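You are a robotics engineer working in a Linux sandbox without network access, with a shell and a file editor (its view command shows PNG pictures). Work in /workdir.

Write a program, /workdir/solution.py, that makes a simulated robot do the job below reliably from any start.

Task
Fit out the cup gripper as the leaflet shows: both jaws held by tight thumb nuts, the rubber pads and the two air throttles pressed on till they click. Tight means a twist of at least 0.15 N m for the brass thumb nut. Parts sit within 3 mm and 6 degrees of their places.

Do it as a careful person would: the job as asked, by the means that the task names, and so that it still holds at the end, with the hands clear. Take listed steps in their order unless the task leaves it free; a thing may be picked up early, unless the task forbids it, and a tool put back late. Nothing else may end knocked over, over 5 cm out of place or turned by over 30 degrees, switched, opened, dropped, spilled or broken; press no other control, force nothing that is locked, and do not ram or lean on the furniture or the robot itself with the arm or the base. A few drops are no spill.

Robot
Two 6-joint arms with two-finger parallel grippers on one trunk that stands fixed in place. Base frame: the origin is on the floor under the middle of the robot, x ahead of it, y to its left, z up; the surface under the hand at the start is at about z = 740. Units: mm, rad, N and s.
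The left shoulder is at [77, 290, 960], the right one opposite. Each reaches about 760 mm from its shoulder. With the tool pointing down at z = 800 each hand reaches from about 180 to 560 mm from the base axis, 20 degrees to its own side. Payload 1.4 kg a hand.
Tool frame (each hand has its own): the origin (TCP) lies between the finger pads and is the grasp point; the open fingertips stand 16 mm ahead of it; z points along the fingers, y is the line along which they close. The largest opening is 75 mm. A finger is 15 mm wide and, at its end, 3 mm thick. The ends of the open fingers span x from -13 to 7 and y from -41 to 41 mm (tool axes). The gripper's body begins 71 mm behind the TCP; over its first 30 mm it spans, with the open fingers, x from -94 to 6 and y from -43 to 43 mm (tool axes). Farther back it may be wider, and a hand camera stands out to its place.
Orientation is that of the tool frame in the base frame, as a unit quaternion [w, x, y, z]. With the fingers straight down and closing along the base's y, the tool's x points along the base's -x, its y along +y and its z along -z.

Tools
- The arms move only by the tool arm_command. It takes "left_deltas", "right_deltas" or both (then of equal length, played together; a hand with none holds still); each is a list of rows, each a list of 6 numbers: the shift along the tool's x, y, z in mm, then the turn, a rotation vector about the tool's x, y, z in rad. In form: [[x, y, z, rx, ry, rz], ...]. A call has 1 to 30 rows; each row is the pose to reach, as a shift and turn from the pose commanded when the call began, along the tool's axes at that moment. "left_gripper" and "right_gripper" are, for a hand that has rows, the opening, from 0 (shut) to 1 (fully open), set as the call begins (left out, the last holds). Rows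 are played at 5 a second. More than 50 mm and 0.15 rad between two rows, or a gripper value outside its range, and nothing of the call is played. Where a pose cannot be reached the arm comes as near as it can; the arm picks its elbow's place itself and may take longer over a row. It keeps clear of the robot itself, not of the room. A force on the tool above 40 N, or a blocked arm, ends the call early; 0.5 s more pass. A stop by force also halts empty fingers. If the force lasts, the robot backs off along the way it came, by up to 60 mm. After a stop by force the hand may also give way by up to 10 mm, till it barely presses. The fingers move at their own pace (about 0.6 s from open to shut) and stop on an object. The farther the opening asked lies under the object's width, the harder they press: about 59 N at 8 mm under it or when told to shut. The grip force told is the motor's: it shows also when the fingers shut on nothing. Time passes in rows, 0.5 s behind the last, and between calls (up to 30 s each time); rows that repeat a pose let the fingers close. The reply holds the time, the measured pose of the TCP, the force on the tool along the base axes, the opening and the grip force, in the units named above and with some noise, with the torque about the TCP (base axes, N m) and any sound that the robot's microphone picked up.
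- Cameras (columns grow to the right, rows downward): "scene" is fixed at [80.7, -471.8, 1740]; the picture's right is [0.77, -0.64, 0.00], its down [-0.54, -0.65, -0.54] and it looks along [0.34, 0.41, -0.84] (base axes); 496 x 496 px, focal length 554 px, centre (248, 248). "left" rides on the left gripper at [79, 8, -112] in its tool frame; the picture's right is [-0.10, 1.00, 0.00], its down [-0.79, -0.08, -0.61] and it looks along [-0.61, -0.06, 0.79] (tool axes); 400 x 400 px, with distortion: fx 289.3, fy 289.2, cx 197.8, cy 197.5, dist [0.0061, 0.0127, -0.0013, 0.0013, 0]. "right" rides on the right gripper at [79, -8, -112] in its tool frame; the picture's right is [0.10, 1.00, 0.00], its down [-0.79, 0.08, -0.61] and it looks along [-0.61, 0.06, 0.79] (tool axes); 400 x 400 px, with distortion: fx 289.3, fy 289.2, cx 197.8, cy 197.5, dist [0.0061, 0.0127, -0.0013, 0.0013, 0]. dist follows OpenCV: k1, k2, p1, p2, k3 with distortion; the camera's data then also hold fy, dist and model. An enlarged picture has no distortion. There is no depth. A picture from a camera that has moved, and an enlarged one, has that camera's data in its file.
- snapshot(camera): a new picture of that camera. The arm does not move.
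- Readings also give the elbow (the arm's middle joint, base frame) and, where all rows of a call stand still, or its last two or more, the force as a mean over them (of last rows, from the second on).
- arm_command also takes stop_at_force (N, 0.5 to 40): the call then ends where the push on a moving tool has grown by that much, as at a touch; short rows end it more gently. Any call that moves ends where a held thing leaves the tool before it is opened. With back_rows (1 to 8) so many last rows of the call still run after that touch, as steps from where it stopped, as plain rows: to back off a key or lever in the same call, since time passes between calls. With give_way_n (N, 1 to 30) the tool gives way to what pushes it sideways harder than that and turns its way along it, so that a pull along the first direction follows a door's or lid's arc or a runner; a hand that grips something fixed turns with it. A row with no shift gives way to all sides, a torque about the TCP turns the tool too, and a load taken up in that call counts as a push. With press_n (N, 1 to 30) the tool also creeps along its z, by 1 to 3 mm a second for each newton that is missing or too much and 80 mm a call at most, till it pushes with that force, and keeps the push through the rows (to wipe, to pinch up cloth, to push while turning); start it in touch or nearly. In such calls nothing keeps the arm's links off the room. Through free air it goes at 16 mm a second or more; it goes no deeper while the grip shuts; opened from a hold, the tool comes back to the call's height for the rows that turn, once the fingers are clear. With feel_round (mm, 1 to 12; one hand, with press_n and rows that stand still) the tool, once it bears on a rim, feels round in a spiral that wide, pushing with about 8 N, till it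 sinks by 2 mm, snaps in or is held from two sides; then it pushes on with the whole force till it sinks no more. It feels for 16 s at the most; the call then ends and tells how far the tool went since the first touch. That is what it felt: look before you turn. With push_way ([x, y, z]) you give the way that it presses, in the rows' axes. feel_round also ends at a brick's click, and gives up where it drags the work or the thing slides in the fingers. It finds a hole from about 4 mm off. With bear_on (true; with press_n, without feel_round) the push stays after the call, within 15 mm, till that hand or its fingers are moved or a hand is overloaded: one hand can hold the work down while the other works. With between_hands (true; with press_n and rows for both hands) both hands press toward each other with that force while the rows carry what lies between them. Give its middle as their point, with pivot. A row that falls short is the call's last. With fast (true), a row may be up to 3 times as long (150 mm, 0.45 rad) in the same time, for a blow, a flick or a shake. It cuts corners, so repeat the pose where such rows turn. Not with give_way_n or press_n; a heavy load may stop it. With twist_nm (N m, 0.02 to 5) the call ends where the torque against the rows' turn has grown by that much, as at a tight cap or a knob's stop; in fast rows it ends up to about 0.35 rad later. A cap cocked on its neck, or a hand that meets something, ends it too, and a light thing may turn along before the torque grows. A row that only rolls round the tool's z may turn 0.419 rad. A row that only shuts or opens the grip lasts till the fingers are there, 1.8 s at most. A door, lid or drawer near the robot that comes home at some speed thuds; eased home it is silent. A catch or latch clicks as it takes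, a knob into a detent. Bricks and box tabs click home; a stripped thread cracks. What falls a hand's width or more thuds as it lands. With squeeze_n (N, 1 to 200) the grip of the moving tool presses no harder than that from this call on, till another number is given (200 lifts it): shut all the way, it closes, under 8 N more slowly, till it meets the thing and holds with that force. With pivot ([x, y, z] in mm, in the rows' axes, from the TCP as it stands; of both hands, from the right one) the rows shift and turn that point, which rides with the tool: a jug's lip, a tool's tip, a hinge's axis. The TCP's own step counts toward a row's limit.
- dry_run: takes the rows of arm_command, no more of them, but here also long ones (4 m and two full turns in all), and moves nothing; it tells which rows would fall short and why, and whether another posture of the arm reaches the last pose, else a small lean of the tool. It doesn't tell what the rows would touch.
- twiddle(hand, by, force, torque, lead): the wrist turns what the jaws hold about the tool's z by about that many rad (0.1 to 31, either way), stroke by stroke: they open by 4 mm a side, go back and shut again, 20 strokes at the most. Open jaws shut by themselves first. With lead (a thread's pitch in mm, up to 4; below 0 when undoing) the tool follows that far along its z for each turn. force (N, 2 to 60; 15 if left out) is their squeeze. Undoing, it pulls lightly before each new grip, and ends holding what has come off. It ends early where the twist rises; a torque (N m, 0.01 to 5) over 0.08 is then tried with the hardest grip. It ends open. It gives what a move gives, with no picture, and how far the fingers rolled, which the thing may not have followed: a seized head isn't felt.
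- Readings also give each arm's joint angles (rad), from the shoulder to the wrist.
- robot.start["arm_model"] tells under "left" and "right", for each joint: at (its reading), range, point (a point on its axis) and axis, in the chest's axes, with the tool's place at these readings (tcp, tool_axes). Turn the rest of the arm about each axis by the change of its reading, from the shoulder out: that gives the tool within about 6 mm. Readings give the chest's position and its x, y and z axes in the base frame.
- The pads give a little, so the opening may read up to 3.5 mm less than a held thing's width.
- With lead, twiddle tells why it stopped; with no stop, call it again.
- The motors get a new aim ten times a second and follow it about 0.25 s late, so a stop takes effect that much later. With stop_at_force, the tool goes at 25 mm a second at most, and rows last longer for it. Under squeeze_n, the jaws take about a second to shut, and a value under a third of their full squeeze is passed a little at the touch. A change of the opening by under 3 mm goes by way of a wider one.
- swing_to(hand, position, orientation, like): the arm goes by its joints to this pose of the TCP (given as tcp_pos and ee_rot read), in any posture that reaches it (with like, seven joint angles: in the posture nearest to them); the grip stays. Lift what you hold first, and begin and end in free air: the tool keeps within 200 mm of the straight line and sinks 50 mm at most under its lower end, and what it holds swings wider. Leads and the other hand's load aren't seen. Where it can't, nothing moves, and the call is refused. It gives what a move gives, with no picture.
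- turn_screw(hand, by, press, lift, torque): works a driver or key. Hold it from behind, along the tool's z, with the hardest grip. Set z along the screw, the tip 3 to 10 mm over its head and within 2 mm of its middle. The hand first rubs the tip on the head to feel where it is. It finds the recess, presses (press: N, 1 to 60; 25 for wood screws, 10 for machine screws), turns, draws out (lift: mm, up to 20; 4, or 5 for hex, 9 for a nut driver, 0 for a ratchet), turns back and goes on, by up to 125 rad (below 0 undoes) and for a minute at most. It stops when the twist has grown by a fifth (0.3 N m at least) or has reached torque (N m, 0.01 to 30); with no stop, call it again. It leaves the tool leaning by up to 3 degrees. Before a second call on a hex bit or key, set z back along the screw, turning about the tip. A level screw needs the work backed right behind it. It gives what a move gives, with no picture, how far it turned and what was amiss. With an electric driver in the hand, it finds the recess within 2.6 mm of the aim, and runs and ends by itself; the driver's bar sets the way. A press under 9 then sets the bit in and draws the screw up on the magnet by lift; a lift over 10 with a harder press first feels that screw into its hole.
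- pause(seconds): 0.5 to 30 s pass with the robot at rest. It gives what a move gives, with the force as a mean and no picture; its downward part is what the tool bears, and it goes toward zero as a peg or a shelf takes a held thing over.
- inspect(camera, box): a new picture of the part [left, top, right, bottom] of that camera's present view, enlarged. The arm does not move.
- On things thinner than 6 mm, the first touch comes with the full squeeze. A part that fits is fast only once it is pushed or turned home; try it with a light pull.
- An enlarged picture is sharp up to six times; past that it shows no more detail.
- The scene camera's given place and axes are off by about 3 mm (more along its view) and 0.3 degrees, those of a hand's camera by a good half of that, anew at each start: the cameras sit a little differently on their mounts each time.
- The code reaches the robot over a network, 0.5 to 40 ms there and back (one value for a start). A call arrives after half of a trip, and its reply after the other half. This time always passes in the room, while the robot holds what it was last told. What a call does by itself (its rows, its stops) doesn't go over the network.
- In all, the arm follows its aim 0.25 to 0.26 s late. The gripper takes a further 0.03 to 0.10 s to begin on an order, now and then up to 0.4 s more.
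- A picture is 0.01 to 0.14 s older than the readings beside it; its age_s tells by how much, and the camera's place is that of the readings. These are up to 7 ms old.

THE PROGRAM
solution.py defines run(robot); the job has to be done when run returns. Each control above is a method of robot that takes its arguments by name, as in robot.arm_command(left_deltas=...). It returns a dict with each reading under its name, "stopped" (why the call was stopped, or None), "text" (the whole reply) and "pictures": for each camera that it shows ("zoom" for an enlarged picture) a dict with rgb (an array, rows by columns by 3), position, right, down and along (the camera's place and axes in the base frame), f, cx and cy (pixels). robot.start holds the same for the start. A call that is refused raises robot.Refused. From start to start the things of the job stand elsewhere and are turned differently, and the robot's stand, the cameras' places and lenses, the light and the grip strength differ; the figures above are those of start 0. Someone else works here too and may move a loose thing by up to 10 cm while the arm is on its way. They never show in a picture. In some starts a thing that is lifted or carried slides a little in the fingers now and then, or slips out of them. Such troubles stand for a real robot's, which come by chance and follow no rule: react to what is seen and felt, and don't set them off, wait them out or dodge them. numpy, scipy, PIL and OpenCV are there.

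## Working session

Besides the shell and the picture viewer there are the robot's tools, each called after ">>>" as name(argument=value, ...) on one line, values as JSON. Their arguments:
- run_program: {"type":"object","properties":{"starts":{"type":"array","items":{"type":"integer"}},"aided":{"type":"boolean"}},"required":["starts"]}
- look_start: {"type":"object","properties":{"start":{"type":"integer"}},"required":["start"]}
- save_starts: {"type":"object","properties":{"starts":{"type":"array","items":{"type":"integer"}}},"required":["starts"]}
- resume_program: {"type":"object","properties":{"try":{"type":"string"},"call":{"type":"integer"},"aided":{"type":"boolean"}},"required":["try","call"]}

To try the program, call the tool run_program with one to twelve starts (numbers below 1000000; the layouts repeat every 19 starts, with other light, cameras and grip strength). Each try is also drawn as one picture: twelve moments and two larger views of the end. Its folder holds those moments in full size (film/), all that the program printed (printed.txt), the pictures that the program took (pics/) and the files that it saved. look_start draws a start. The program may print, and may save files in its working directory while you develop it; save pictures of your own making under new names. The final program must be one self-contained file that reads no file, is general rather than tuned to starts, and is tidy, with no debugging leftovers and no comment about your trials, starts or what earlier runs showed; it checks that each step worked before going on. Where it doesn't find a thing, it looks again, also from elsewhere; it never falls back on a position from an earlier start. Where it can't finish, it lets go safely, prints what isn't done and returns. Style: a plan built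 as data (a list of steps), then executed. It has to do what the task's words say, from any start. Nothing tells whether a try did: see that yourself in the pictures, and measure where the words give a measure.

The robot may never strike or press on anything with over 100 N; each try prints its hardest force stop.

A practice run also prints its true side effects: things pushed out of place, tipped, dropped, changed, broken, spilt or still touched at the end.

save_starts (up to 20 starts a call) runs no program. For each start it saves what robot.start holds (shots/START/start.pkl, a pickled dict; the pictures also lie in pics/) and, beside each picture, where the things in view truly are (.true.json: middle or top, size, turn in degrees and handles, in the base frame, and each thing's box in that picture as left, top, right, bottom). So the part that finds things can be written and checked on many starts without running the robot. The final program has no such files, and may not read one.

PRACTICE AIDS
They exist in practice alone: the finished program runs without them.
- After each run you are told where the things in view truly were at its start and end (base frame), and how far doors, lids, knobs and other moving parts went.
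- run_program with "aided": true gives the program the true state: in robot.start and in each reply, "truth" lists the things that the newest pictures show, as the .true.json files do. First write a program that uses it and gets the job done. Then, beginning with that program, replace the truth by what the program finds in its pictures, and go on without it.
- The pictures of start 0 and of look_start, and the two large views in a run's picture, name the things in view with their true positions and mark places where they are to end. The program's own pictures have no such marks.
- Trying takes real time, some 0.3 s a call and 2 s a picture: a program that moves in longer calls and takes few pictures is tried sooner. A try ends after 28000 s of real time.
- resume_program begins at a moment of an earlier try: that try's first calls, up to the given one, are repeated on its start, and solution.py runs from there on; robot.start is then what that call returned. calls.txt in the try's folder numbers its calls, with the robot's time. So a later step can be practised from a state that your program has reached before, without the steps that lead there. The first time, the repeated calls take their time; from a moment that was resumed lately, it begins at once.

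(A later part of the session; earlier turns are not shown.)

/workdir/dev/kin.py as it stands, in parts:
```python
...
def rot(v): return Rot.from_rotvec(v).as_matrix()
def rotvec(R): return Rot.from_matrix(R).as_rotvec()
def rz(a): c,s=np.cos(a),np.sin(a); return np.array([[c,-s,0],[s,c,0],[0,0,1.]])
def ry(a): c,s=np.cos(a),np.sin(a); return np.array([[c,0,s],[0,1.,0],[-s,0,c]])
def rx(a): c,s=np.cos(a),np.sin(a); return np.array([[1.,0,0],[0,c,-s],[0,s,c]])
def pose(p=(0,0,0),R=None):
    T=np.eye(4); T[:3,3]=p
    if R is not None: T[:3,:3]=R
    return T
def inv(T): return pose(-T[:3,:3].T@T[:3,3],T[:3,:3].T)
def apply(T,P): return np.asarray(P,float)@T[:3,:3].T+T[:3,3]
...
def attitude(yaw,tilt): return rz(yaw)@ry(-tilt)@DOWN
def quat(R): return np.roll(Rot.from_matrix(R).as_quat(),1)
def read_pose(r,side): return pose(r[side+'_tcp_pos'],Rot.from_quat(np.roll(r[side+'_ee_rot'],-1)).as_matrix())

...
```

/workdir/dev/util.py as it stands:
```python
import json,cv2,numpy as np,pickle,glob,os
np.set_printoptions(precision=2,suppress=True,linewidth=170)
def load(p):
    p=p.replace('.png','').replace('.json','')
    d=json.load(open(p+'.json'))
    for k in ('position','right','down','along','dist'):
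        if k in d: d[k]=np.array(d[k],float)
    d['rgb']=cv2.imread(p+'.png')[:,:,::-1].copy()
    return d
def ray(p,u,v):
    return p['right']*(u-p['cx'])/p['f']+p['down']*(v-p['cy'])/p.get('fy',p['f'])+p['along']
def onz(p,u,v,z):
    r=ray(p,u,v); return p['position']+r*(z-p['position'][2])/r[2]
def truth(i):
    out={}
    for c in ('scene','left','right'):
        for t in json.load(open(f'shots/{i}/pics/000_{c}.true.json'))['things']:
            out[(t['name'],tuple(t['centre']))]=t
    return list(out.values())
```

```bash
cd /workdir; cat >> dev/kin.py <<'E'

FLANGE=np.array([[0,0,1.],[0,1,0],[-1,0,0]])
def aik(T,sgn):
    R=T[:3,:3]; w=T[:3,3]+R@[-44,0,-166.3]-[60,300*sgn,960]
    az=np.arctan2(w[1],w[0]); M=rz(-az)@R@FLANGE.T
    ph=np.arctan2(-M[2,0],M[0,0]); a5=np.arcsin(M[1,0]); a6=np.arctan2(-M[1,2],M[1,1])
    r=np.hypot(w[0],w[1])-20-74*np.cos(ph); z=w[2]+74*np.sin(ph); d=np.hypot(r,z)
    c=(d*d-264**2-252.24**2)/(2*264*252.24)
    b=np.arccos(np.clip(c,-1,1)); q2=np.arctan2(r,z)-np.arctan2(252.24*np.sin(b),264+252.24*np.cos(b))
    q3=b+0.2402; q4=ph-q2-q3+np.pi/2
    return np.array([az,q2,q3,q4,a5,a6]),d
def afk(q,sgn,full=False):
    Ts=[pose([60,300*sgn,960],rz(q[0]))]
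    for p,R in (([20,0,0],ry(q[1])),([0,0,264],ry(q[2]-np.pi/2)),([245,0,60],ry(q[3])),([74,0,0],rz(q[4])),([0,0,0],rx(q[5])),([166.3,0,-44],FLANGE)):
        Ts.append(Ts[-1]@pose(p,R))
    return Ts if full else Ts[-1]
def ajac(q,sgn):
    Ts=afk(q,sgn,True); A=np.array([T[:3,k] for T,k in zip(Ts,(2,1,1,1,2,0))]); P=np.array([T[:3,3] for T in Ts[:6]])
    return np.hstack([np.cross(A,Ts[-1][:3,3]-P),A]).T
def ok(T,sgn):
    q,d=aik(T,sgn); return d<510 and abs(q[3])<1.48 and abs(q[4])<1.45 and abs(q[5])<2.0
E
cat > /tmp/e.py <<'E'
import pickle,time
def run(robot):
    log=[]
    def keep(tag,r,pics): log.append((tag,{k:v for k,v in r.items() if k not in('pictures','text')},pics))
    def proj(p,X):
        d=np.array(X)-p['position']; z=d@p['along']; return np.stack([p['cx']+p['f']*(d@p['right'])/z,p['cy']+p['f']*(d@p['down'])/z],-1)
    def zoom(cam,p,X):
        uv=proj(p,X); lo,hi=uv.min(0),uv.max(0); c=(lo+hi)/2; n=p['rgb'].shape[0]; h=min(n/2,max(hi-lo)/2); c=np.clip(c,h,n-h)
        return robot.inspect(camera=cam,box=[float(v) for v in (c[0]-h,c[1]-h,c[0]+h,c[1]+h)])['pictures']['zoom']
    def go(side,T): return robot.swing_to(hand=side,position=T[:3,3].tolist(),orientation=quat(T[:3,:3]).tolist())
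    park={s:pose([200,g*480,1000],attitude(g*0.8,0)) for s,g in (('left',1),('right',-1))}
    for s in park: r=go(s,park[s])
    sc=robot.snapshot(camera='scene')['pictures']['scene']
    F=np.array([558.5,71,740])
    box=lambda x0,x1,y,z0,z1:[F+[a,b,c] for a in (x0,x1) for b in (-y,y) for c in (z0,z1)]
    keep('scene',r,[sc,zoom('scene',sc,box(-115,115,95,0,50)),zoom('scene',sc,box(-10,100,60,50,80))])
    rng=np.random.default_rng(0)
    for side,g in (('left',1),('right',-1)):
        n=0
        while n<14:
            base=np.arctan2(71-300*g,520)
            yaw=base+rng.uniform(-1.3,1.3) if n>3 else base+rng.uniform(-.3,.3); tilt=rng.uniform(-0.1,0.7); R=attitude(yaw,tilt)
            dist=rng.uniform(200,330)
            cam=np.array([79,8*g,-112.]); d=np.array([0,0,30.])-cam; d/=np.linalg.norm(d)
            p=F+[40,0,55]-R@(cam+d*dist)
            T=pose(p,R)
            if p[2]<865 or not ok(T,g): continue
            try:
                if n==0: go(side,pose([430,150*g,960],attitude(base,0.2)))
                go(side,T)
            except robot.Refused as e: print('refused',e); continue
            n+=1
            r=robot.pause(seconds=0.5)
            keep(side,r,[robot.inspect(camera=side,box=[0,0,400,400])['pictures']['zoom'],robot.inspect(camera=side,box=[100,20,300,220])['pictures']['zoom'],T])
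        go(side,pose([430,150*g,960],attitude(base,0.2)))
        go(side,park[side])
    pickle.dump(log,open('log.pkl','wb'))
E
cat dev/kin.py /tmp/e.py > solution.py
```

```text
(no output)
```

>>> run_program(starts=[1,20])

```text
start 1: the program ran to its end; ended at 71 s after 123 calls; force stops 0; side effects: none; picture: runs/006_start1/film.png
truly, at the start (base frame, mm): left gripper jaw middle [367.0, -23.0, 755.0], turned -131.0 degrees; right gripper jaw middle [350.0, 128.0, 755.0], turned -175.0 degrees; brass thumb nut middle [557.0, -77.0, 747.0], turned 163.0 degrees; brass thumb nut middle [464.0, -162.0, 747.0], turned 153.0 degrees; rubber grip pad middle [482.0, 351.0, 752.0], turned 4.0 degrees; rubber grip pad middle [555.0, 205.0, 752.0], turned -83.0 degrees; rubber grip pad middle [507.0, 287.0, 752.0], turned -52.0 degrees; rubber grip pad middle [601.0, 230.0, 752.0], turned 147.0 degrees; blue air throttle middle [493.0, -254.0, 757.0], turned 172.0 degrees; red air throttle middle [692.0, -177.0, 757.0], turned 103.0 degrees
truly, at the end (base frame, mm): left gripper jaw middle [367.0, -23.0, 755.0], turned -131.0 degrees; right gripper jaw middle [350.0, 128.0, 755.0], turned -175.0 degrees; brass thumb nut middle [557.0, -77.0, 747.0], turned 163.0 degrees; brass thumb nut middle [464.0, -162.0, 747.0], turned 153.0 degrees; rubber grip pad middle [482.0, 351.0, 752.0], turned 4.0 degrees; rubber grip pad middle [555.0, 205.0, 752.0], turned -83.0 degrees; rubber grip pad middle [507.0, 287.0, 752.0], turned -52.0 degrees; rubber grip pad middle [601.0, 230.0, 752.0], turned 147.0 degrees; blue air throttle middle [493.0, -254.0, 757.0], turned 172.0 degrees; red air throttle middle [692.0, -177.0, 757.0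], turned 103.0 degrees

start 20: the program ran to its end; ended at 70 s after 123 calls; force stops 0; side effects: none; picture: runs/006_start20/film.png
truly, at the start (base frame, mm): left gripper jaw middle [367.0, -23.0, 755.0], turned -131.0 degrees; right gripper jaw middle [350.0, 128.0, 755.0], turned -175.0 degrees; brass thumb nut middle [557.0, -77.0, 747.0], turned 163.0 degrees; brass thumb nut middle [464.0, -162.0, 747.0], turned 153.0 degrees; rubber grip pad middle [482.0, 351.0, 752.0], turned 4.0 degrees; rubber grip pad middle [555.0, 205.0, 752.0], turned -83.0 degrees; rubber grip pad middle [507.0, 287.0, 752.0], turned -52.0 degrees; rubber grip pad middle [601.0, 230.0, 752.0], turned 147.0 degrees; blue air throttle middle [493.0, -254.0, 757.0], turned 172.0 degrees; red air throttle middle [692.0, -177.0, 757.0], turned 103.0 degrees
truly, at the end (base frame, mm): left gripper jaw middle [367.0, -23.0, 755.0], turned -131.0 degrees; right gripper jaw middle [350.0, 128.0, 755.0], turned -175.0 degrees; brass thumb nut middle [557.0, -77.0, 747.0], turned 163.0 degrees; brass thumb nut middle [464.0, -162.0, 747.0], turned 153.0 degrees; rubber grip pad middle [482.0, 351.0, 752.0], turned 4.0 degrees; rubber grip pad middle [555.0, 205.0, 752.0], turned -83.0 degrees; rubber grip pad middle [507.0, 287.0, 752.0], turned -52.0 degrees; rubber grip pad middle [601.0, 230.0, 752.0], turned 147.0 degrees; blue air throttle middle [493.0, -254.0, 757.0], turned 172.0 degrees; red air throttle middle [692.0, -177.0, 757.0], turned 103.0 degrees
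```

```bash
cd /workdir; ls -d runs/*; ls -la --time-style=full-iso runs/006*/ runs/007*/ | grep -E "log|solution"; cat >> dev/util.py <<'E'
def mont(ims,n=4,sz=400,out='/tmp/a.png',labels=None):
    L=[]
    for i,im in enumerate(ims):
        h,w=im.shape[:2]; s=sz/max(h,w)
        if im.ndim==2: im=np.dstack([im]*3)
        im=cv2.resize(np.ascontiguousarray(im[:,:,::-1]).astype(np.uint8),(round(w*s),round(h*s)),interpolation=cv2.INTER_AREA if s<1 else cv2.INTER_CUBIC)
        c=np.zeros((sz,sz,3),np.uint8); c[:im.shape[0],:im.shape[1]]=im
        cv2.putText(c,str(i if labels is None else labels[i]),(2,12),0,0.45,(0,255,0),1); L.append(c)
    while len(L)%n: L.append(np.zeros((sz,sz,3),np.uint8))
    cv2.imwrite(out,np.vstack([np.hstack(L[i:i+n]) for i in range(0,len(L),n)]))
def getlog(n): return pickle.load(open(glob.glob(f'/workdir/runs/{n:03d}_*/log.pkl')[0],'rb'))
E
python3 -c "
import sys; sys.path.insert(0,'dev')
from util import *
L=getlog(6); mont([l[2][0]['rgb'] for l in L[1:7]+L[15:21]],4,400)"
```

```text
runs/002_start1
runs/003_start1
runs/004_start18
runs/005_start0
runs/006_start1
runs/006_start20
-rw-r--r-- 1 agent agent 29150290 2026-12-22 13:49:18.570510240 +0000 log.pkl
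-rw-r--r-- 1 agent agent     5532 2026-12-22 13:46:15.082003447 +0000 solution.py
-rw-r--r-- 1 agent agent 29150290 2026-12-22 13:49:20.030510175 +0000 log.pkl
-rw-r--r-- 1 agent agent     5532 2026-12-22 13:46:17.048912284 +0000 solution.pyls: cannot access 'runs/007*/': No such file or directory
```

View /tmp/a.png

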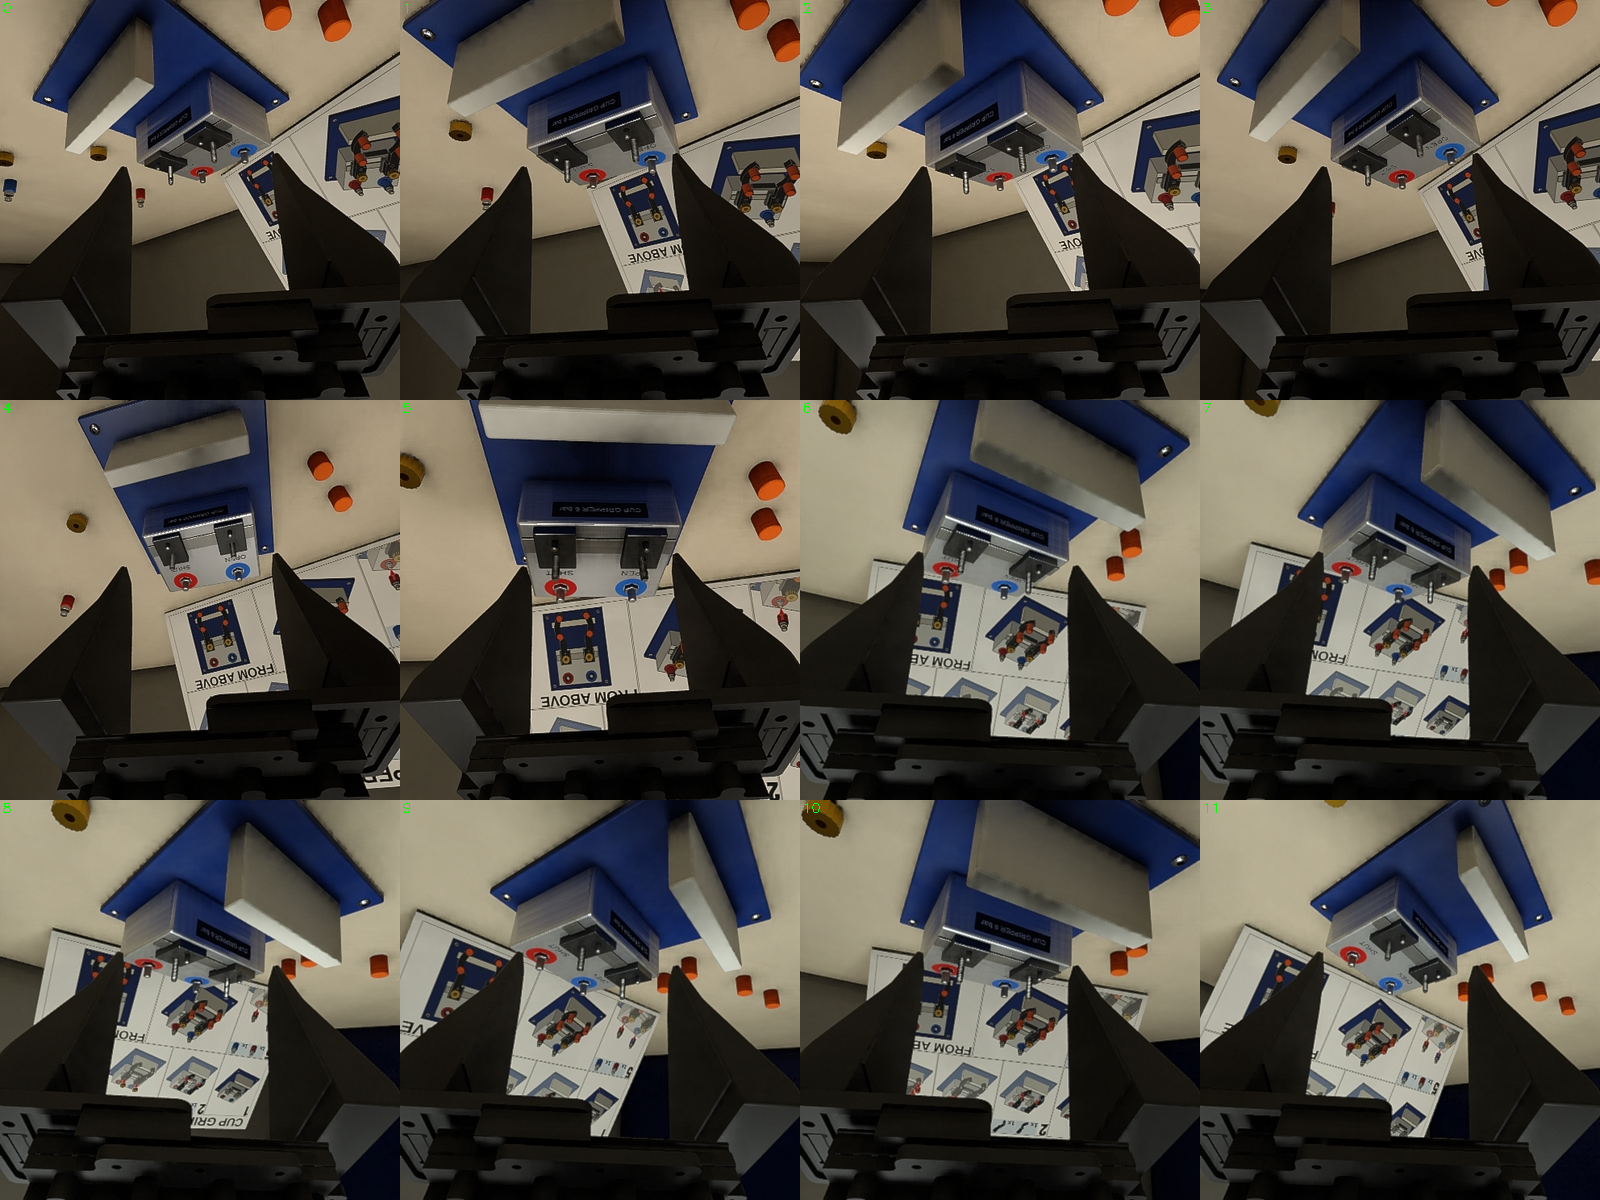

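```bash
cd /workdir; sed -i 's/^def getlog.*/def getlog(n,s="*"): return pickle.load(open(sorted(glob.glob(f"\/workdir\/runs\/{n:03d}_start{s}\/log.pkl"))[0],"rb"))/' dev/util.py; cat > /tmp/t.py <<'E'
import sys; sys.path.insert(0,'dev')
from util import *
F=np.array([558.5,71,740])
def vert(p,b,t,z0):
    B=onz(p,*b,740+z0); r=ray(p,*t); s=np.linalg.norm((B-p['position'])[:2])/np.linalg.norm(r[:2]); return B-F,p['position']+s*r-F
p=load('runs/003_start1/pics/005_zoom'); o=lambda u,v:(u-496,v-496)
print('plate',vert(p,o(526,844),o(526,833),0),vert(p,o(956,882),o(957,872),0),onz(p,*o(553,605),748)-F)
print('rest',vert(p,o(583,803),o(587,729),8),vert(p,o(612,806),o(617,731),8),onz(p,*o(603,561),740+62)-F)
print('body',vert(p,o(740,813),o(743,749),8),vert(p,o(936,829),o(946,766),8),onz(p,*o(746,587),740+53)-F)
p=load('runs/003_start1/pics/006_zoom'); o=lambda u,v:(u-992,v-496)
print('slider',vert(p,o(1112,792),o(1113,777),53),vert(p,o(1229,801),o(1231,786),53),onz(p,*o(1113,713),740+61)-F,onz(p,*o(1113,578),740+61)-F)
print('stud',vert(p,o(1190,749),o(1197,706),61),'dowel',vert(p,o(1137,744),o(1139,730),61))
print('nip',vert(p,o(1345,778),o(1352,750),53),'disc',onz(p,*o(1299,776),793)-F,onz(p,*o(1391,782),793)-F)
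print('rail',onz(p,*o(1144,816),795)-F,onz(p,*o(1193,820),795)-F)
A=getlog(6,1);B=getlog(6,20)
mont([B[0][2][1]['rgb'],B[0][2][2]['rgb']]+[x[2][1]['rgb'][::-1,::-1] for x in (A[3],A[6],B[3],B[18])],3,500)
E
python3 /tmp/t.py
```

```text
plate (array([-106.04,  -84.15,    0.  ]), array([-106.23,  -84.16,    8.74])) (array([107.63, -83.49,   0.  ]), array([106.75, -83.22,   7.52])) [-106.39   82.64    8.  ]
rest (array([-79.25, -60.76,   8.  ]), array([-79.77, -60.77,  63.86])) (array([-64.47, -61.04,   8.  ]), array([-65.16, -61.03,  64.56])) [-79.66  63.42  62.  ]
body (array([  0.22, -58.17,   8.  ]), array([ -3.29, -57.79,  55.78])) (array([ 98.17, -57.28,   8.  ]), array([ 94.78, -56.36,  54.5 ])) [-2.4  61.52 53.  ]
slider (array([  2.39, -43.46,  53.  ]), array([  1.93, -43.41,  60.17])) (array([ 40.48, -43.05,  53.  ]), array([ 40.14, -42.99,  60.18])) [  1.73 -15.06  61.  ] [ 1.48 50.99 61.  ]
stud (array([ 27.01, -28.68,  61.  ]), array([ 26.65, -28.63,  81.31])) dowel (array([  9.66, -28.42,  61.  ]), array([  9.54, -28.41,  67.69]))
nip (array([ 78.8 , -28.34,  53.  ]), array([ 78.8 , -28.34,  66.53])) disc [ 63.75 -29.18  53.  ] [ 93.77 -28.4   53.  ]
rail [ 12.55 -54.69  55.  ] [ 28.34 -54.6   55.  ]
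```

View /tmp/a.png

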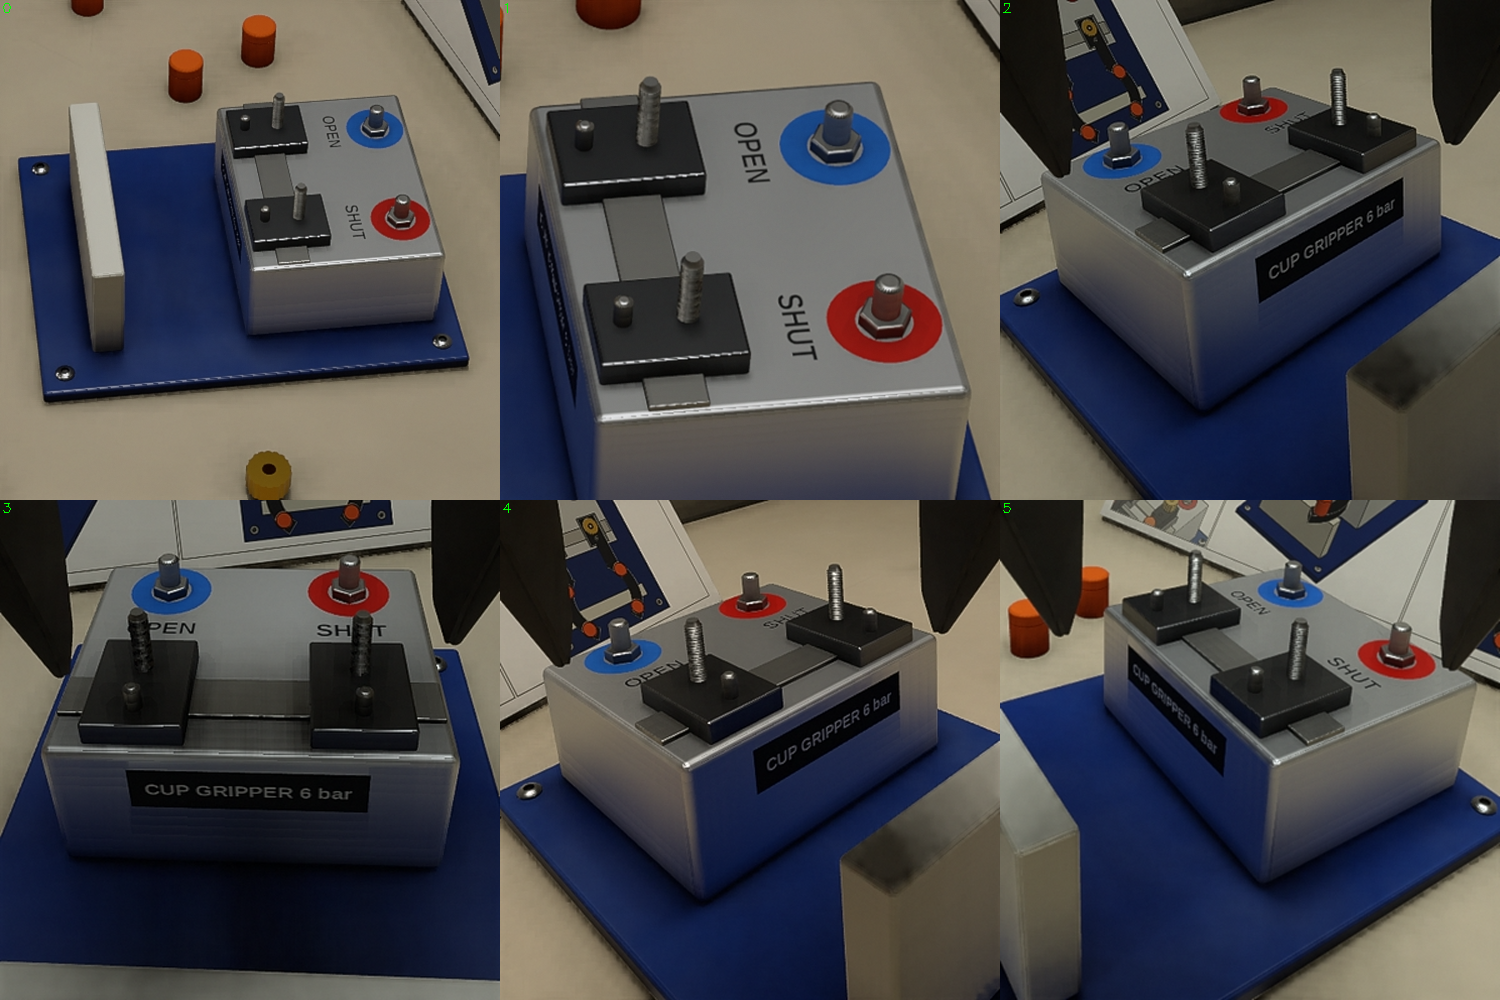

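```bash
cd /workdir; cat > dev/vis.py <<'E'
import cv2, numpy as np
from scipy.spatial import ConvexHull
from kin import *

def unit(v): v=np.asarray(v,float); return v/(np.linalg.norm(v,axis=-1,keepdims=True)+1e-12)

def tint(rgb,name):
    r,g,b=np.moveaxis(np.asarray(rgb,np.float32),-1,0); s=r+g+b+30
    if name=='blue': v=(b-r)/s/0.25
    elif name=='red': v=((r-g)/s-0.1)/0.2
    elif name=='brass': v=((g-b)/s-0.07)/0.12
    elif name=='dark': v=1.6-np.log(s/30)/1.8
    return np.clip(v,0,1)

class Hull:
    """A convex solid that only hides things."""
    def __init__(s,points): s.planes=np.unique(ConvexHull(points).equations.round(6),axis=0)
    def hides(s,eye,P,slack):
        a=s.planes[:,:3]@eye+s.planes[:,3]+slack; d=(P-eye)@s.planes[:,:3].T
        t=-a/np.where(np.abs(d)<1e-9,1e-9,d)
        return np.maximum(np.where(d<0,t,0).max(1),0)<np.minimum(np.where(d>=0,t,1).min(1),1)

class Block(Hull):
    def __init__(s,corners,z0,z1,bevel,colour,n=10,foot=True):
        s.C=np.array(corners,float); s.z=(z0,z1); s.bevel=bevel; s.colour=colour; s.n=n
        t=unit(np.roll(s.C,-1,0)-s.C); m=len(t); side=np.c_[t[:,1],-t[:,0],np.zeros(m)]
        s.planes=np.vstack([np.c_[side,-(side[:,:2]*s.C).sum(1)],[0,0,-1,z0],[0,0,1,-z1]])
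        prev=np.roll(side,1,0)
        core=s.C-bevel*((side+prev)/(1+(side*prev).sum(1))[:,None])[:,:2]
        lo=np.c_[core,np.full(m,z0+bevel)]; hi=np.c_[core,np.full(m,z1-bevel)]; up=np.tile([0,0,1.],(m,1))
        A=np.vstack([hi,lo,lo]); B=np.vstack([np.roll(hi,-1,0),hi,np.roll(lo,-1,0)])
        F1=np.vstack([side,side,side]); F2=np.vstack([up,prev,-up])
        L=np.linalg.norm(B-A,axis=1); cnt=np.repeat([n,max(1,n//3),n if foot else 0],m)
        k=np.repeat(np.arange(len(A)),cnt); u=np.concatenate([(np.arange(c)+.5)/max(c,1) for c in cnt])
        s.P=A[k]+(B-A)[k]*u[:,None]; s.T=unit(B-A)[k]; s.F1=F1[k]; s.F2=F2[k]
    def outline(s,eye): return silhouette(s.P,s.T,s.F1,s.F2,s.bevel,eye)

def silhouette(P,T,F1,F2,bevel,eye):
    v=unit(P-eye); N=unit(np.cross(T,v)); N*=np.sign((N*(F1+F2)).sum(1))[:,None]
    return P+bevel*N,N,(F1*v).sum(1)*(F2*v).sum(1)<0

def box(x0,x1,y0,y1,*a,**k): return Block([(x0,y0),(x1,y0),(x1,y1),(x0,y1)],*a,**k)

class Drum:
    def __init__(s,x,y,r,z0,z1,bevel,colour,n=24,parts='tsf'):
        s.c=np.array([x,y],float); s.r=r; s.z=(z0,z1); s.bevel=bevel; s.colour=colour; s.n=n; s.parts=parts
    def outline(s,eye):
        a=(np.arange(s.n)+.5)*2*np.pi/s.n; rad=np.c_[np.cos(a),np.sin(a),0*a]; tan=np.c_[-np.sin(a),np.cos(a),0*a]
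        r=s.r-s.bevel; z0,z1=s.z[0]+s.bevel,s.z[1]-s.bevel; up=np.tile([0,0,1.],(s.n,1)); out=[]
        if 'o' in s.parts:
            P,N,_=silhouette(np.r_[s.c,z1]+r*rad,tan,rad,rad,0,eye); out.append((P,N,np.ones(s.n,bool)))
        if 't' in s.parts: out.append(silhouette(np.r_[s.c,z1]+r*rad,tan,rad,up,s.bevel,eye))
        if 'f' in s.parts: out.append(silhouette(np.r_[s.c,z0]+r*rad,tan,rad,-up,s.bevel,eye))
        if 's' in s.parts:
            d=eye[:2]-s.c; m=max(2,s.n//4); z=z0+(z1-z0)*(np.arange(m)+.5)/m
            for g in (1,-1):
                b=np.arctan2(d[1],d[0])+g*np.arccos(min(1,s.r/np.hypot(*d))); N=np.tile([np.cos(b),np.sin(b),0],(m,1))
                out.append((np.c_[s.c+s.r*N[:,:2],z],N,np.full(m,np.hypot(*d)>s.r)))
        return [np.concatenate(x) for x in zip(*out)]
    def hides(s,eye,P,slack):
        if s.z[1]-s.z[0]<=2*max(slack,0.01): return np.zeros(len(P),bool)
        d=P-eye; o=eye[:2]-s.c; a=(d[:,:2]**2).sum(1)+1e-12; b=d[:,:2]@o; disc=b*b-a*(o@o-(s.r-slack)**2); w=np.sqrt(np.maximum(disc,0))
        dz=np.where(np.abs(d[:,2])<1e-9,1e-9,d[:,2]); t0=(s.z[0]+slack-eye[2])/dz; t1=(s.z[1]-slack-eye[2])/dz
        return (disc>0)&(np.maximum.reduce([(-b-w)/a,np.minimum(t0,t1),0*a])<np.minimum.reduce([(-b+w)/a,np.maximum(t0,t1),0*a+1]))

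class View:
    def __init__(s,p):
        s.rgb=p['rgb']; s.f=p['f']; s.c=np.array([p['cx'],p['cy']])-OFF; s.size=p['rgb'].shape[0]
        s.T=pose(p['position'],Rot.from_matrix(np.array([p['right'],p['down'],p['along']]).T).as_matrix())
        s.img=cv2.GaussianBlur(s.rgb.astype(np.float32),(0,0),0.7)
    def px(s,X): return s.c+s.f*X[...,:2]/np.maximum(X[...,2:],1)
    def at(s,uv): uv=np.asarray(uv,np.float32); return cv2.remap(s.img,uv[...,0],uv[...,1],cv2.INTER_LINEAR,borderMode=cv2.BORDER_REPLICATE)
OFF=0.5

def outlines(model,eye):
    o=[(m.outline(eye),i) for i,m in enumerate(model) if m.colour]
    return [np.concatenate(x) for x in zip(*[(P,N,v,np.full(len(P),i)) for (P,N,v),i in o])]

def visible(view,model,T,screens=(),margin=2):
    """T: object in camera. screens: (solids, pose in camera)"""
    eye=inv(T)[:3,3]; P,N,ok,own=outlines(model,eye); X=apply(T,P); uv=view.px(X)
    ok=ok&(X[:,2]>20)&(uv>3).all(1)&(uv<view.size-4).all(1)
    k=np.flatnonzero(ok); P,N,own,X=P[k],N[k],own[k],X[k]; ok=np.ones(len(k),bool)
    step=N*(margin*X[:,2:]/view.f)
    for i,m in enumerate(model): ok&=~(m.hides(eye,P,0.6)&(own!=i))
    for solids,S in screens:
        M=inv(S)@T; e=inv(S)[:3,3]
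        for m in solids: ok&=~m.hides(e,apply(M,P),0)
    return k[ok],P[ok],N[ok],own[ok]

def edges(view,model,T,reach,screens=()):
    k,P,N,own=visible(view,model,T,screens)
    if not len(k): return k,P,np.zeros((0,2)),np.zeros(0),np.zeros(0),own
    uv=view.px(apply(T,P)); n=unit((N@T[:3,:3].T)[:,:2]); t=n[:,::-1]*[1,-1]
    s=np.arange(-int(reach)-3,int(reach)+3.1,0.5); line=uv[:,None]+s[None,:,None]*n[:,None]
    prof=sum(view.at(line+o*t[:,None]) for o in (-1,0,1))/3
    g=np.linalg.norm(prof[:,4:]-prof[:,:-4],axis=2)[:,2:-2]; s=s[4:-4]
    w=np.minimum(g/40,1)
    colours=np.array([m.colour or '' for m in model])[own]
    for c in set(colours)-{'any'}:
        v=tint(prof[colours==c],c); w[colours==c]=np.clip((v[:,:-8]-v[:,8:])/0.4,0,1)*np.minimum(g[colours==c]/15,1)
    peak=(g[:,1:-1]>=g[:,:-2])&(g[:,1:-1]>g[:,2:])
    score=peak*(w*np.sqrt(g)*np.exp(-(s/reach)**2))[:,1:-1]; j=score.argmax(1)+1; i=np.arange(len(j))
    a,b,c=g[i,j-1],g[i,j],g[i,j+1]; off=s[j]+0.5*np.clip(0.5*(a-c)/np.minimum(a-2*b+c,-1e-6),-1,1)
    return k,P,n,(uv*n).sum(1)+off,w[i,j]*(score.max(1)>0),own

def fit(views,model,T,sig=(10,0.1),reaches=(12,8,5,3,2,2),screens=(),centre=(0,0,0)):
    """Refine T (object in the camera frame)."""
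    T0=T; C=pose(centre); x=np.zeros(6); W=1/np.r_[np.broadcast_to(sig[0],3),np.broadcast_to(sig[1],3)]**2
    at=lambda x:T0@C@pose(x[:3],rot(x[3:]))@inv(C)
    for reach in reaches:
        E=[(v,)+edges(v,model,T,reach,screens)[1:5] for v in views]
        for _ in range(4):
            H=np.diag(W); b=-W*x; res=[]
            for v,P,n,d,w in E:
                X=apply(T,P); r=d-(v.px(X)*n).sum(1)
                G=(np.c_[n,-(n*X[:,:2]).sum(1)/X[:,2]]*(v.f/X[:,2:]))@T0[:3,:3]
                J=np.c_[G,np.cross((P-centre)@rot(x[3:]).T,G)]
                u=w/(1+(r/(0.35*reach))**2)**2/(0.35*reach)**2
                H=H+J.T@(J*u[:,None]); b=b+J.T@(u*r); res.append(np.where(w>0.15,np.abs(r),9))
            x=x+np.linalg.solve(H,b); T=at(x)
    res=np.concatenate(res)
    return T,(res<1.2).mean() if len(res) else 0,len(res),np.linalg.inv(H)

def draw(view,model,T,screens=(),sc=2,reach=2):
    im=cv2.resize((255*(view.rgb/255.)**0.7).astype(np.uint8),None,fx=sc,fy=sc,interpolation=cv2.INTER_CUBIC)
    k,P,n,d,w,own=edges(view,model,T,reach,screens); uv=view.px(apply(T,P)); r=d-(uv*n).sum(1)
    for p,ri,wi in zip(uv,r,w): cv2.circle(im,tuple(np.round(((p+.5)*sc-.5)*16).astype(int).tolist()),20,(0,255,0) if abs(ri)<1.2 and wi>.15 else (255,0,255),-1,cv2.LINE_AA,4)
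    return im
E
cat > dev/fixm.py <<'E'
from vis import *
D0=dict(px=106,py=83,pz=8,rx0=-80,rx1=-65,ry=62,rz=62,bx0=-3,bx1=96,by=59,bz=54,sx0=2,sx1=40,sy=33,sw=14,sz=62,stud=27,studz=84,dow=9.5,dowz=70,port=79,porty=33,disc=15,nipr=3.5,nipz=68,studr=3,dowr=3,bb=2,lw=35,lz0=34,lz1=49,scx=95,scy=72.5,scr=5.5)
def fixture(d):
    g=type('D',(),d)
    M=[box(-g.px,g.px,-g.py,g.py,0,g.pz,1,'blue',n=20),box(g.rx0,g.rx1,-g.ry,g.ry,g.pz,g.rz,1,'any',n=12,foot=False),box(g.bx0,g.bx1,-g.by,g.by,g.pz,g.bz,g.bb,'any',n=15,foot=False),
       box(g.bx0-0.1,g.bx0,-g.lw,g.lw,g.lz0,g.lz1,0,'dark',n=12)]
    for s,c in ((1,'blue'),(-1,'red')):
        y=s*g.sy
        M+=[box(g.sx0,g.sx1,y-g.sw,y+g.sw,g.bz,g.sz,0.6,'dark',n=8),Drum(g.stud,y,g.studr,g.sz,g.studz,1.2,'any',16,'ts'),Drum(g.dow,y,g.dowr,g.sz,g.dowz,1.2,'any',8,'ts'),
            Drum(g.port,s*g.porty,g.disc,g.bz+.1,g.bz+.1,0,c,32,'o'),Drum(g.port,s*g.porty,g.nipr,g.bz+4,g.nipz,1,'any',12,'ts'),Drum(g.port,s*g.porty,8,g.bz,g.bz+5,0,None)]
    return M
def mount(start,side):
    return inv(read_pose(start,side))@View(start['pictures'][side]).T
def fingers(w):
    out=[]
    for s in (1,-1):
        pts=[(x,s*(w/2+y),z) for x,y,z in [(4,0,17),(-4,0,17),(4,4,17),(-4,4,17),(8,0,0),(8,7,0),(8,0,-71),(8,24,-60),(-94,0,-71),(-94,10,-71)]]
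        out.append(Hull(pts))
    out.append(Hull([(x,y,z) for x in (-94,8) for y in (-60,60) for z in (-60,-130)]))
    return out
E
cat > /tmp/t.py <<'E'
import sys; sys.path.insert(0,'dev')
from util import *; from fixm import *
M=fixture(D0); F=pose([558.5,71,740]); ims=[]
L=getlog(6,1)
for tag,r,pics in L[:4]+L[15:17]:
    v=View(pics[1 if tag=='scene' else 0]); T=inv(v.T)@F
    sc=[] if tag=='scene' else [(fingers(75),inv(v.T)@read_pose(r,tag))]
    ims.append(draw(v,M,T,sc))
mont(ims,3,520)
E
python3 /tmp/t.py
```

```text
(no output)
```

View /tmp/a.png

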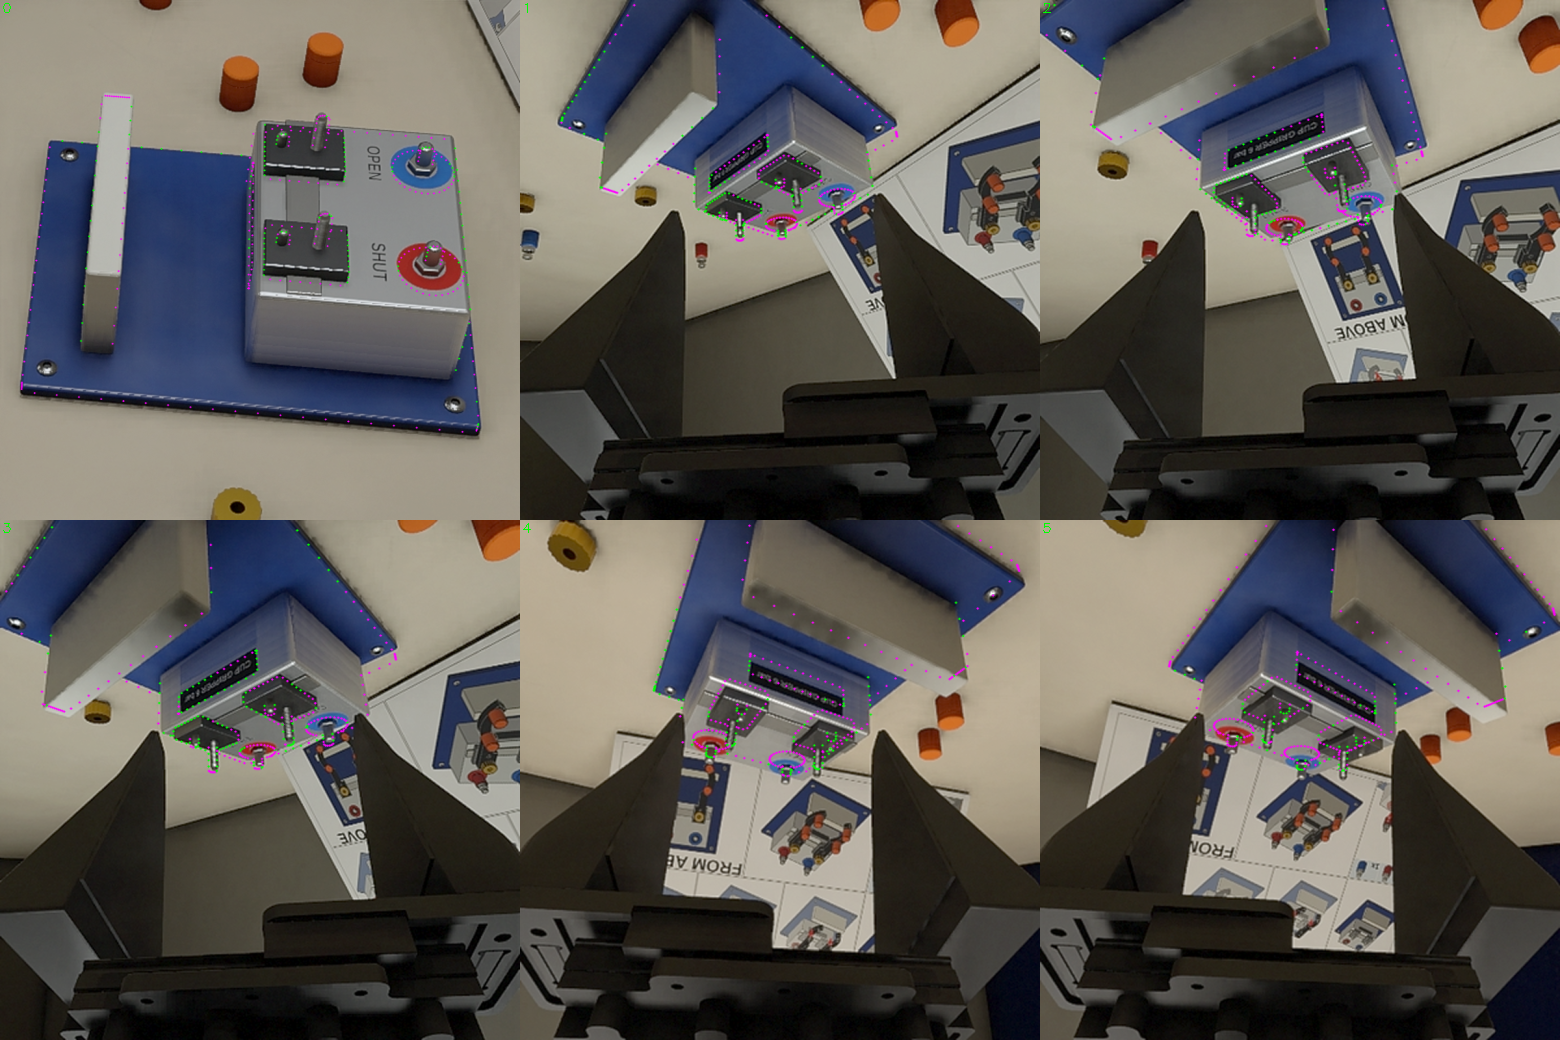

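```bash
cd /workdir; cat > dev/bundle.py <<'E'
from vis import *
def bundle(build,D,obs,free,reaches=(4,3,2,2,1.5),sigd=3,verbose=True):
    """obs: dicts with views, T, screens, [T0, sig]"""
    D=dict(D); D0=dict(D)
    for reach in reaches:
        M=build(D); Ms=[build({**D,k:D[k]+0.05}) for k in free]; n=len(free)
        S=np.eye(n)/sigd**2; sb=-np.array([D[k]-D0[k] for k in free])/sigd**2; keep=[]; allr=[]
        for o in obs:
            T=o['T']; eye=inv(T)[:3,3]; P0=outlines(M,eye)[0]; dP=np.stack([(outlines(m,eye)[0]-P0)/0.05 for m in Ms],-1)
            H=np.zeros((6+n,6+n)); b=np.zeros(6+n)
            for v in o['views']:
                k,P,nn,d,w,own=edges(v,M,T,reach*o.get('wide',1),o['screens'])
                X=apply(T,P); r=d-(v.px(X)*nn).sum(1)
                G=(np.c_[nn,-(nn*X[:,:2]).sum(1)/X[:,2]]*(v.f/X[:,2:]))@T[:3,:3]
                J=np.c_[G,np.cross(P,G),np.einsum('ni,nij->nj',G,dP[k])]
                u=w/(1+(r/(0.4*reach*o.get('wide',1)))**2)**2
                H+=J.T@(J*u[:,None]); b+=J.T@(u*r); allr.append(r[w>.15])
            if 'T0' in o:
                E=inv(T)@o['T0']; W=1/np.array(o['sig'])**2; H[:6,:6]+=np.diag(W); b[:6]+=W*np.r_[E[:3,3],rotvec(E[:3,:3])]
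            A=np.linalg.inv(H[:6,:6]+1e-6*np.eye(6)); S+=H[6:,6:]-H[6:,:6]@A@H[:6,6:]; sb+=b[6:]-H[6:,:6]@A@b[:6]; keep.append((A,H[:6,6:],b[:6]))
        dd=np.linalg.solve(S,sb)
        for k,x in zip(free,dd): D[k]+=x
        for o,(A,B,b) in zip(obs,keep):
            x=A@(b-B@dd); o['T']=o['T']@pose(x[:3],rot(x[3:]))
        r=np.concatenate(allr)
        if verbose: print(reach,len(r),np.median(np.abs(r)).round(3),np.abs(dd).max().round(2))
    return D
E
cat > /tmp/t.py <<'E'
import sys; sys.path.insert(0,'dev')
from util import *; from fixm import *; from bundle import *
D={**D0,'bz':56,'sz':64,'rz':64,'studz':86,'dowz':72,'nipz':70}
M=fixture(D); F=pose([558.5,71,740]); obs=[]
for st in (1,20):
  for tag,r,pics in getlog(6,st):
    vs=[View(p) for p in (pics[1:3] if tag=='scene' else pics[:2])]; T0=inv(vs[0].T)@F
    sc=[] if tag=='scene' else [(fingers(75),inv(vs[0].T)@read_pose(r,tag))]
    T,q,n,_=fit(vs[:1],M,T0,(10,0.05),(20,14,10,6,4,3),sc)
    T,q,n,_=fit(vs,M,T,(10,0.05),(6,4,3),sc)
    obs.append(dict(views=vs,T=T,screens=sc,tag=tag,r=r,st=st,q=q,cmd=pics[2]))
print(np.array([o['q'] for o in obs]))
free=[k for k in D if k not in('px','scx','scy','scr')]
D=bundle(fixture,D,obs,free,(6,5,4,4,3,3,2,2,2,1.5,1.5))
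print({k:round(float(v),2) for k,v in D.items()})
M=fixture(D)
for o in obs: o['T'],o['q'],n,C=fit(o['views'],M,o['T'],(10,.05),(4,3,2,2,1.5),o['screens'])
print(np.array([o['q'] for o in obs]))
pickle.dump((D,[{**o,'views':None,'cam':o['views'][0].T,'cmd':o['cmd'] if o['tag']!='scene' else None,'screens':None} for o in obs]),open('/tmp/b1.pkl','wb'))
mont([draw(obs[i]['views'][1],M,obs[i]['T'],obs[i]['screens']) for i in (0,3,6,17,29,50)],3,520)
for o in obs:
    if o['tag']=='scene': W=o['views'][0].T@o['T']; print(W[:3,3],np.degrees(rotvec(W[:3,:3])))
E
time python3 /tmp/t.py
```

```text
[0.49 0.76 0.66 0.73 0.66 0.71 0.62 0.75 0.58 0.73 0.69 0.69 0.74 0.67 0.69 0.7  0.72 0.77 0.7  0.68 0.71 0.73 0.73 0.66 0.69 0.77 0.65 0.72 0.74 0.52 0.78 0.68 0.75
 0.65 0.71 0.62 0.69 0.6  0.7  0.67 0.68 0.73 0.68 0.69 0.68 0.71 0.77 0.69 0.71 0.71 0.76 0.7  0.65 0.67 0.74 0.63 0.75 0.72]
6 39224 0.716 4.34
5 39606 0.337 2.17
4 39523 0.254 0.38
4 39526 0.233 0.12
3 39376 0.223 0.11
3 39355 0.211 0.08
2 39062 0.204 0.11
2 39050 0.194 0.08
2 39028 0.19 0.07
1.5 37923 0.181 0.07
1.5 37913 0.176 0.05
{'px': 106.0, 'py': 83.95, 'pz': 0.94, 'rx0': -79.44, 'rx1': -64.0, 'ry': 61.18, 'rz': 58.56, 'bx0': -2.43, 'bx1': 94.85, 'by': 59.58, 'bz': 50.92, 'sx0': 0.67, 'sx1': 39.17, 'sy': 32.73, 'sw': 14.69, 'sz': 58.59, 'stud': 25.49, 'studz': 79.64, 'dow': 7.93, 'dowz': 66.33, 'port': 77.09, 'porty': 32.73, 'disc': 14.64, 'nipr': 3.71, 'nipz': 65.38, 'studr': 2.85, 'dowr': 1.67, 'bb': 3.41, 'lw': 34.17, 'lz0': 29.08, 'lz1': 44.54, 'scx': 95.0, 'scy': 72.5, 'scr': 5.5}
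[0.82 0.94 0.93 0.94 0.94 0.94 0.91 0.94 0.91 0.95 0.94 0.95 0.9  0.77 0.95 0.93 0.93 0.92 0.94 0.92 0.92 0.93 0.94 0.86 0.86 0.93 0.85 0.93 0.94 0.86 0.94 0.94 0.93
 0.95 0.95 0.88 0.92 0.88 0.95 0.93 0.94 0.91 0.78 0.96 0.93 0.93 0.93 0.91 0.93 0.92 0.94 0.94 0.84 0.84 0.94 0.84 0.94 0.94]
[558.02  65.61 751.36] [-0.07  0.13  0.12]
[557.08  66.1  759.64] [0.27 0.18 0.15]
real	0m38.390s
user	0m38.080s
sys	0m0.446s
```

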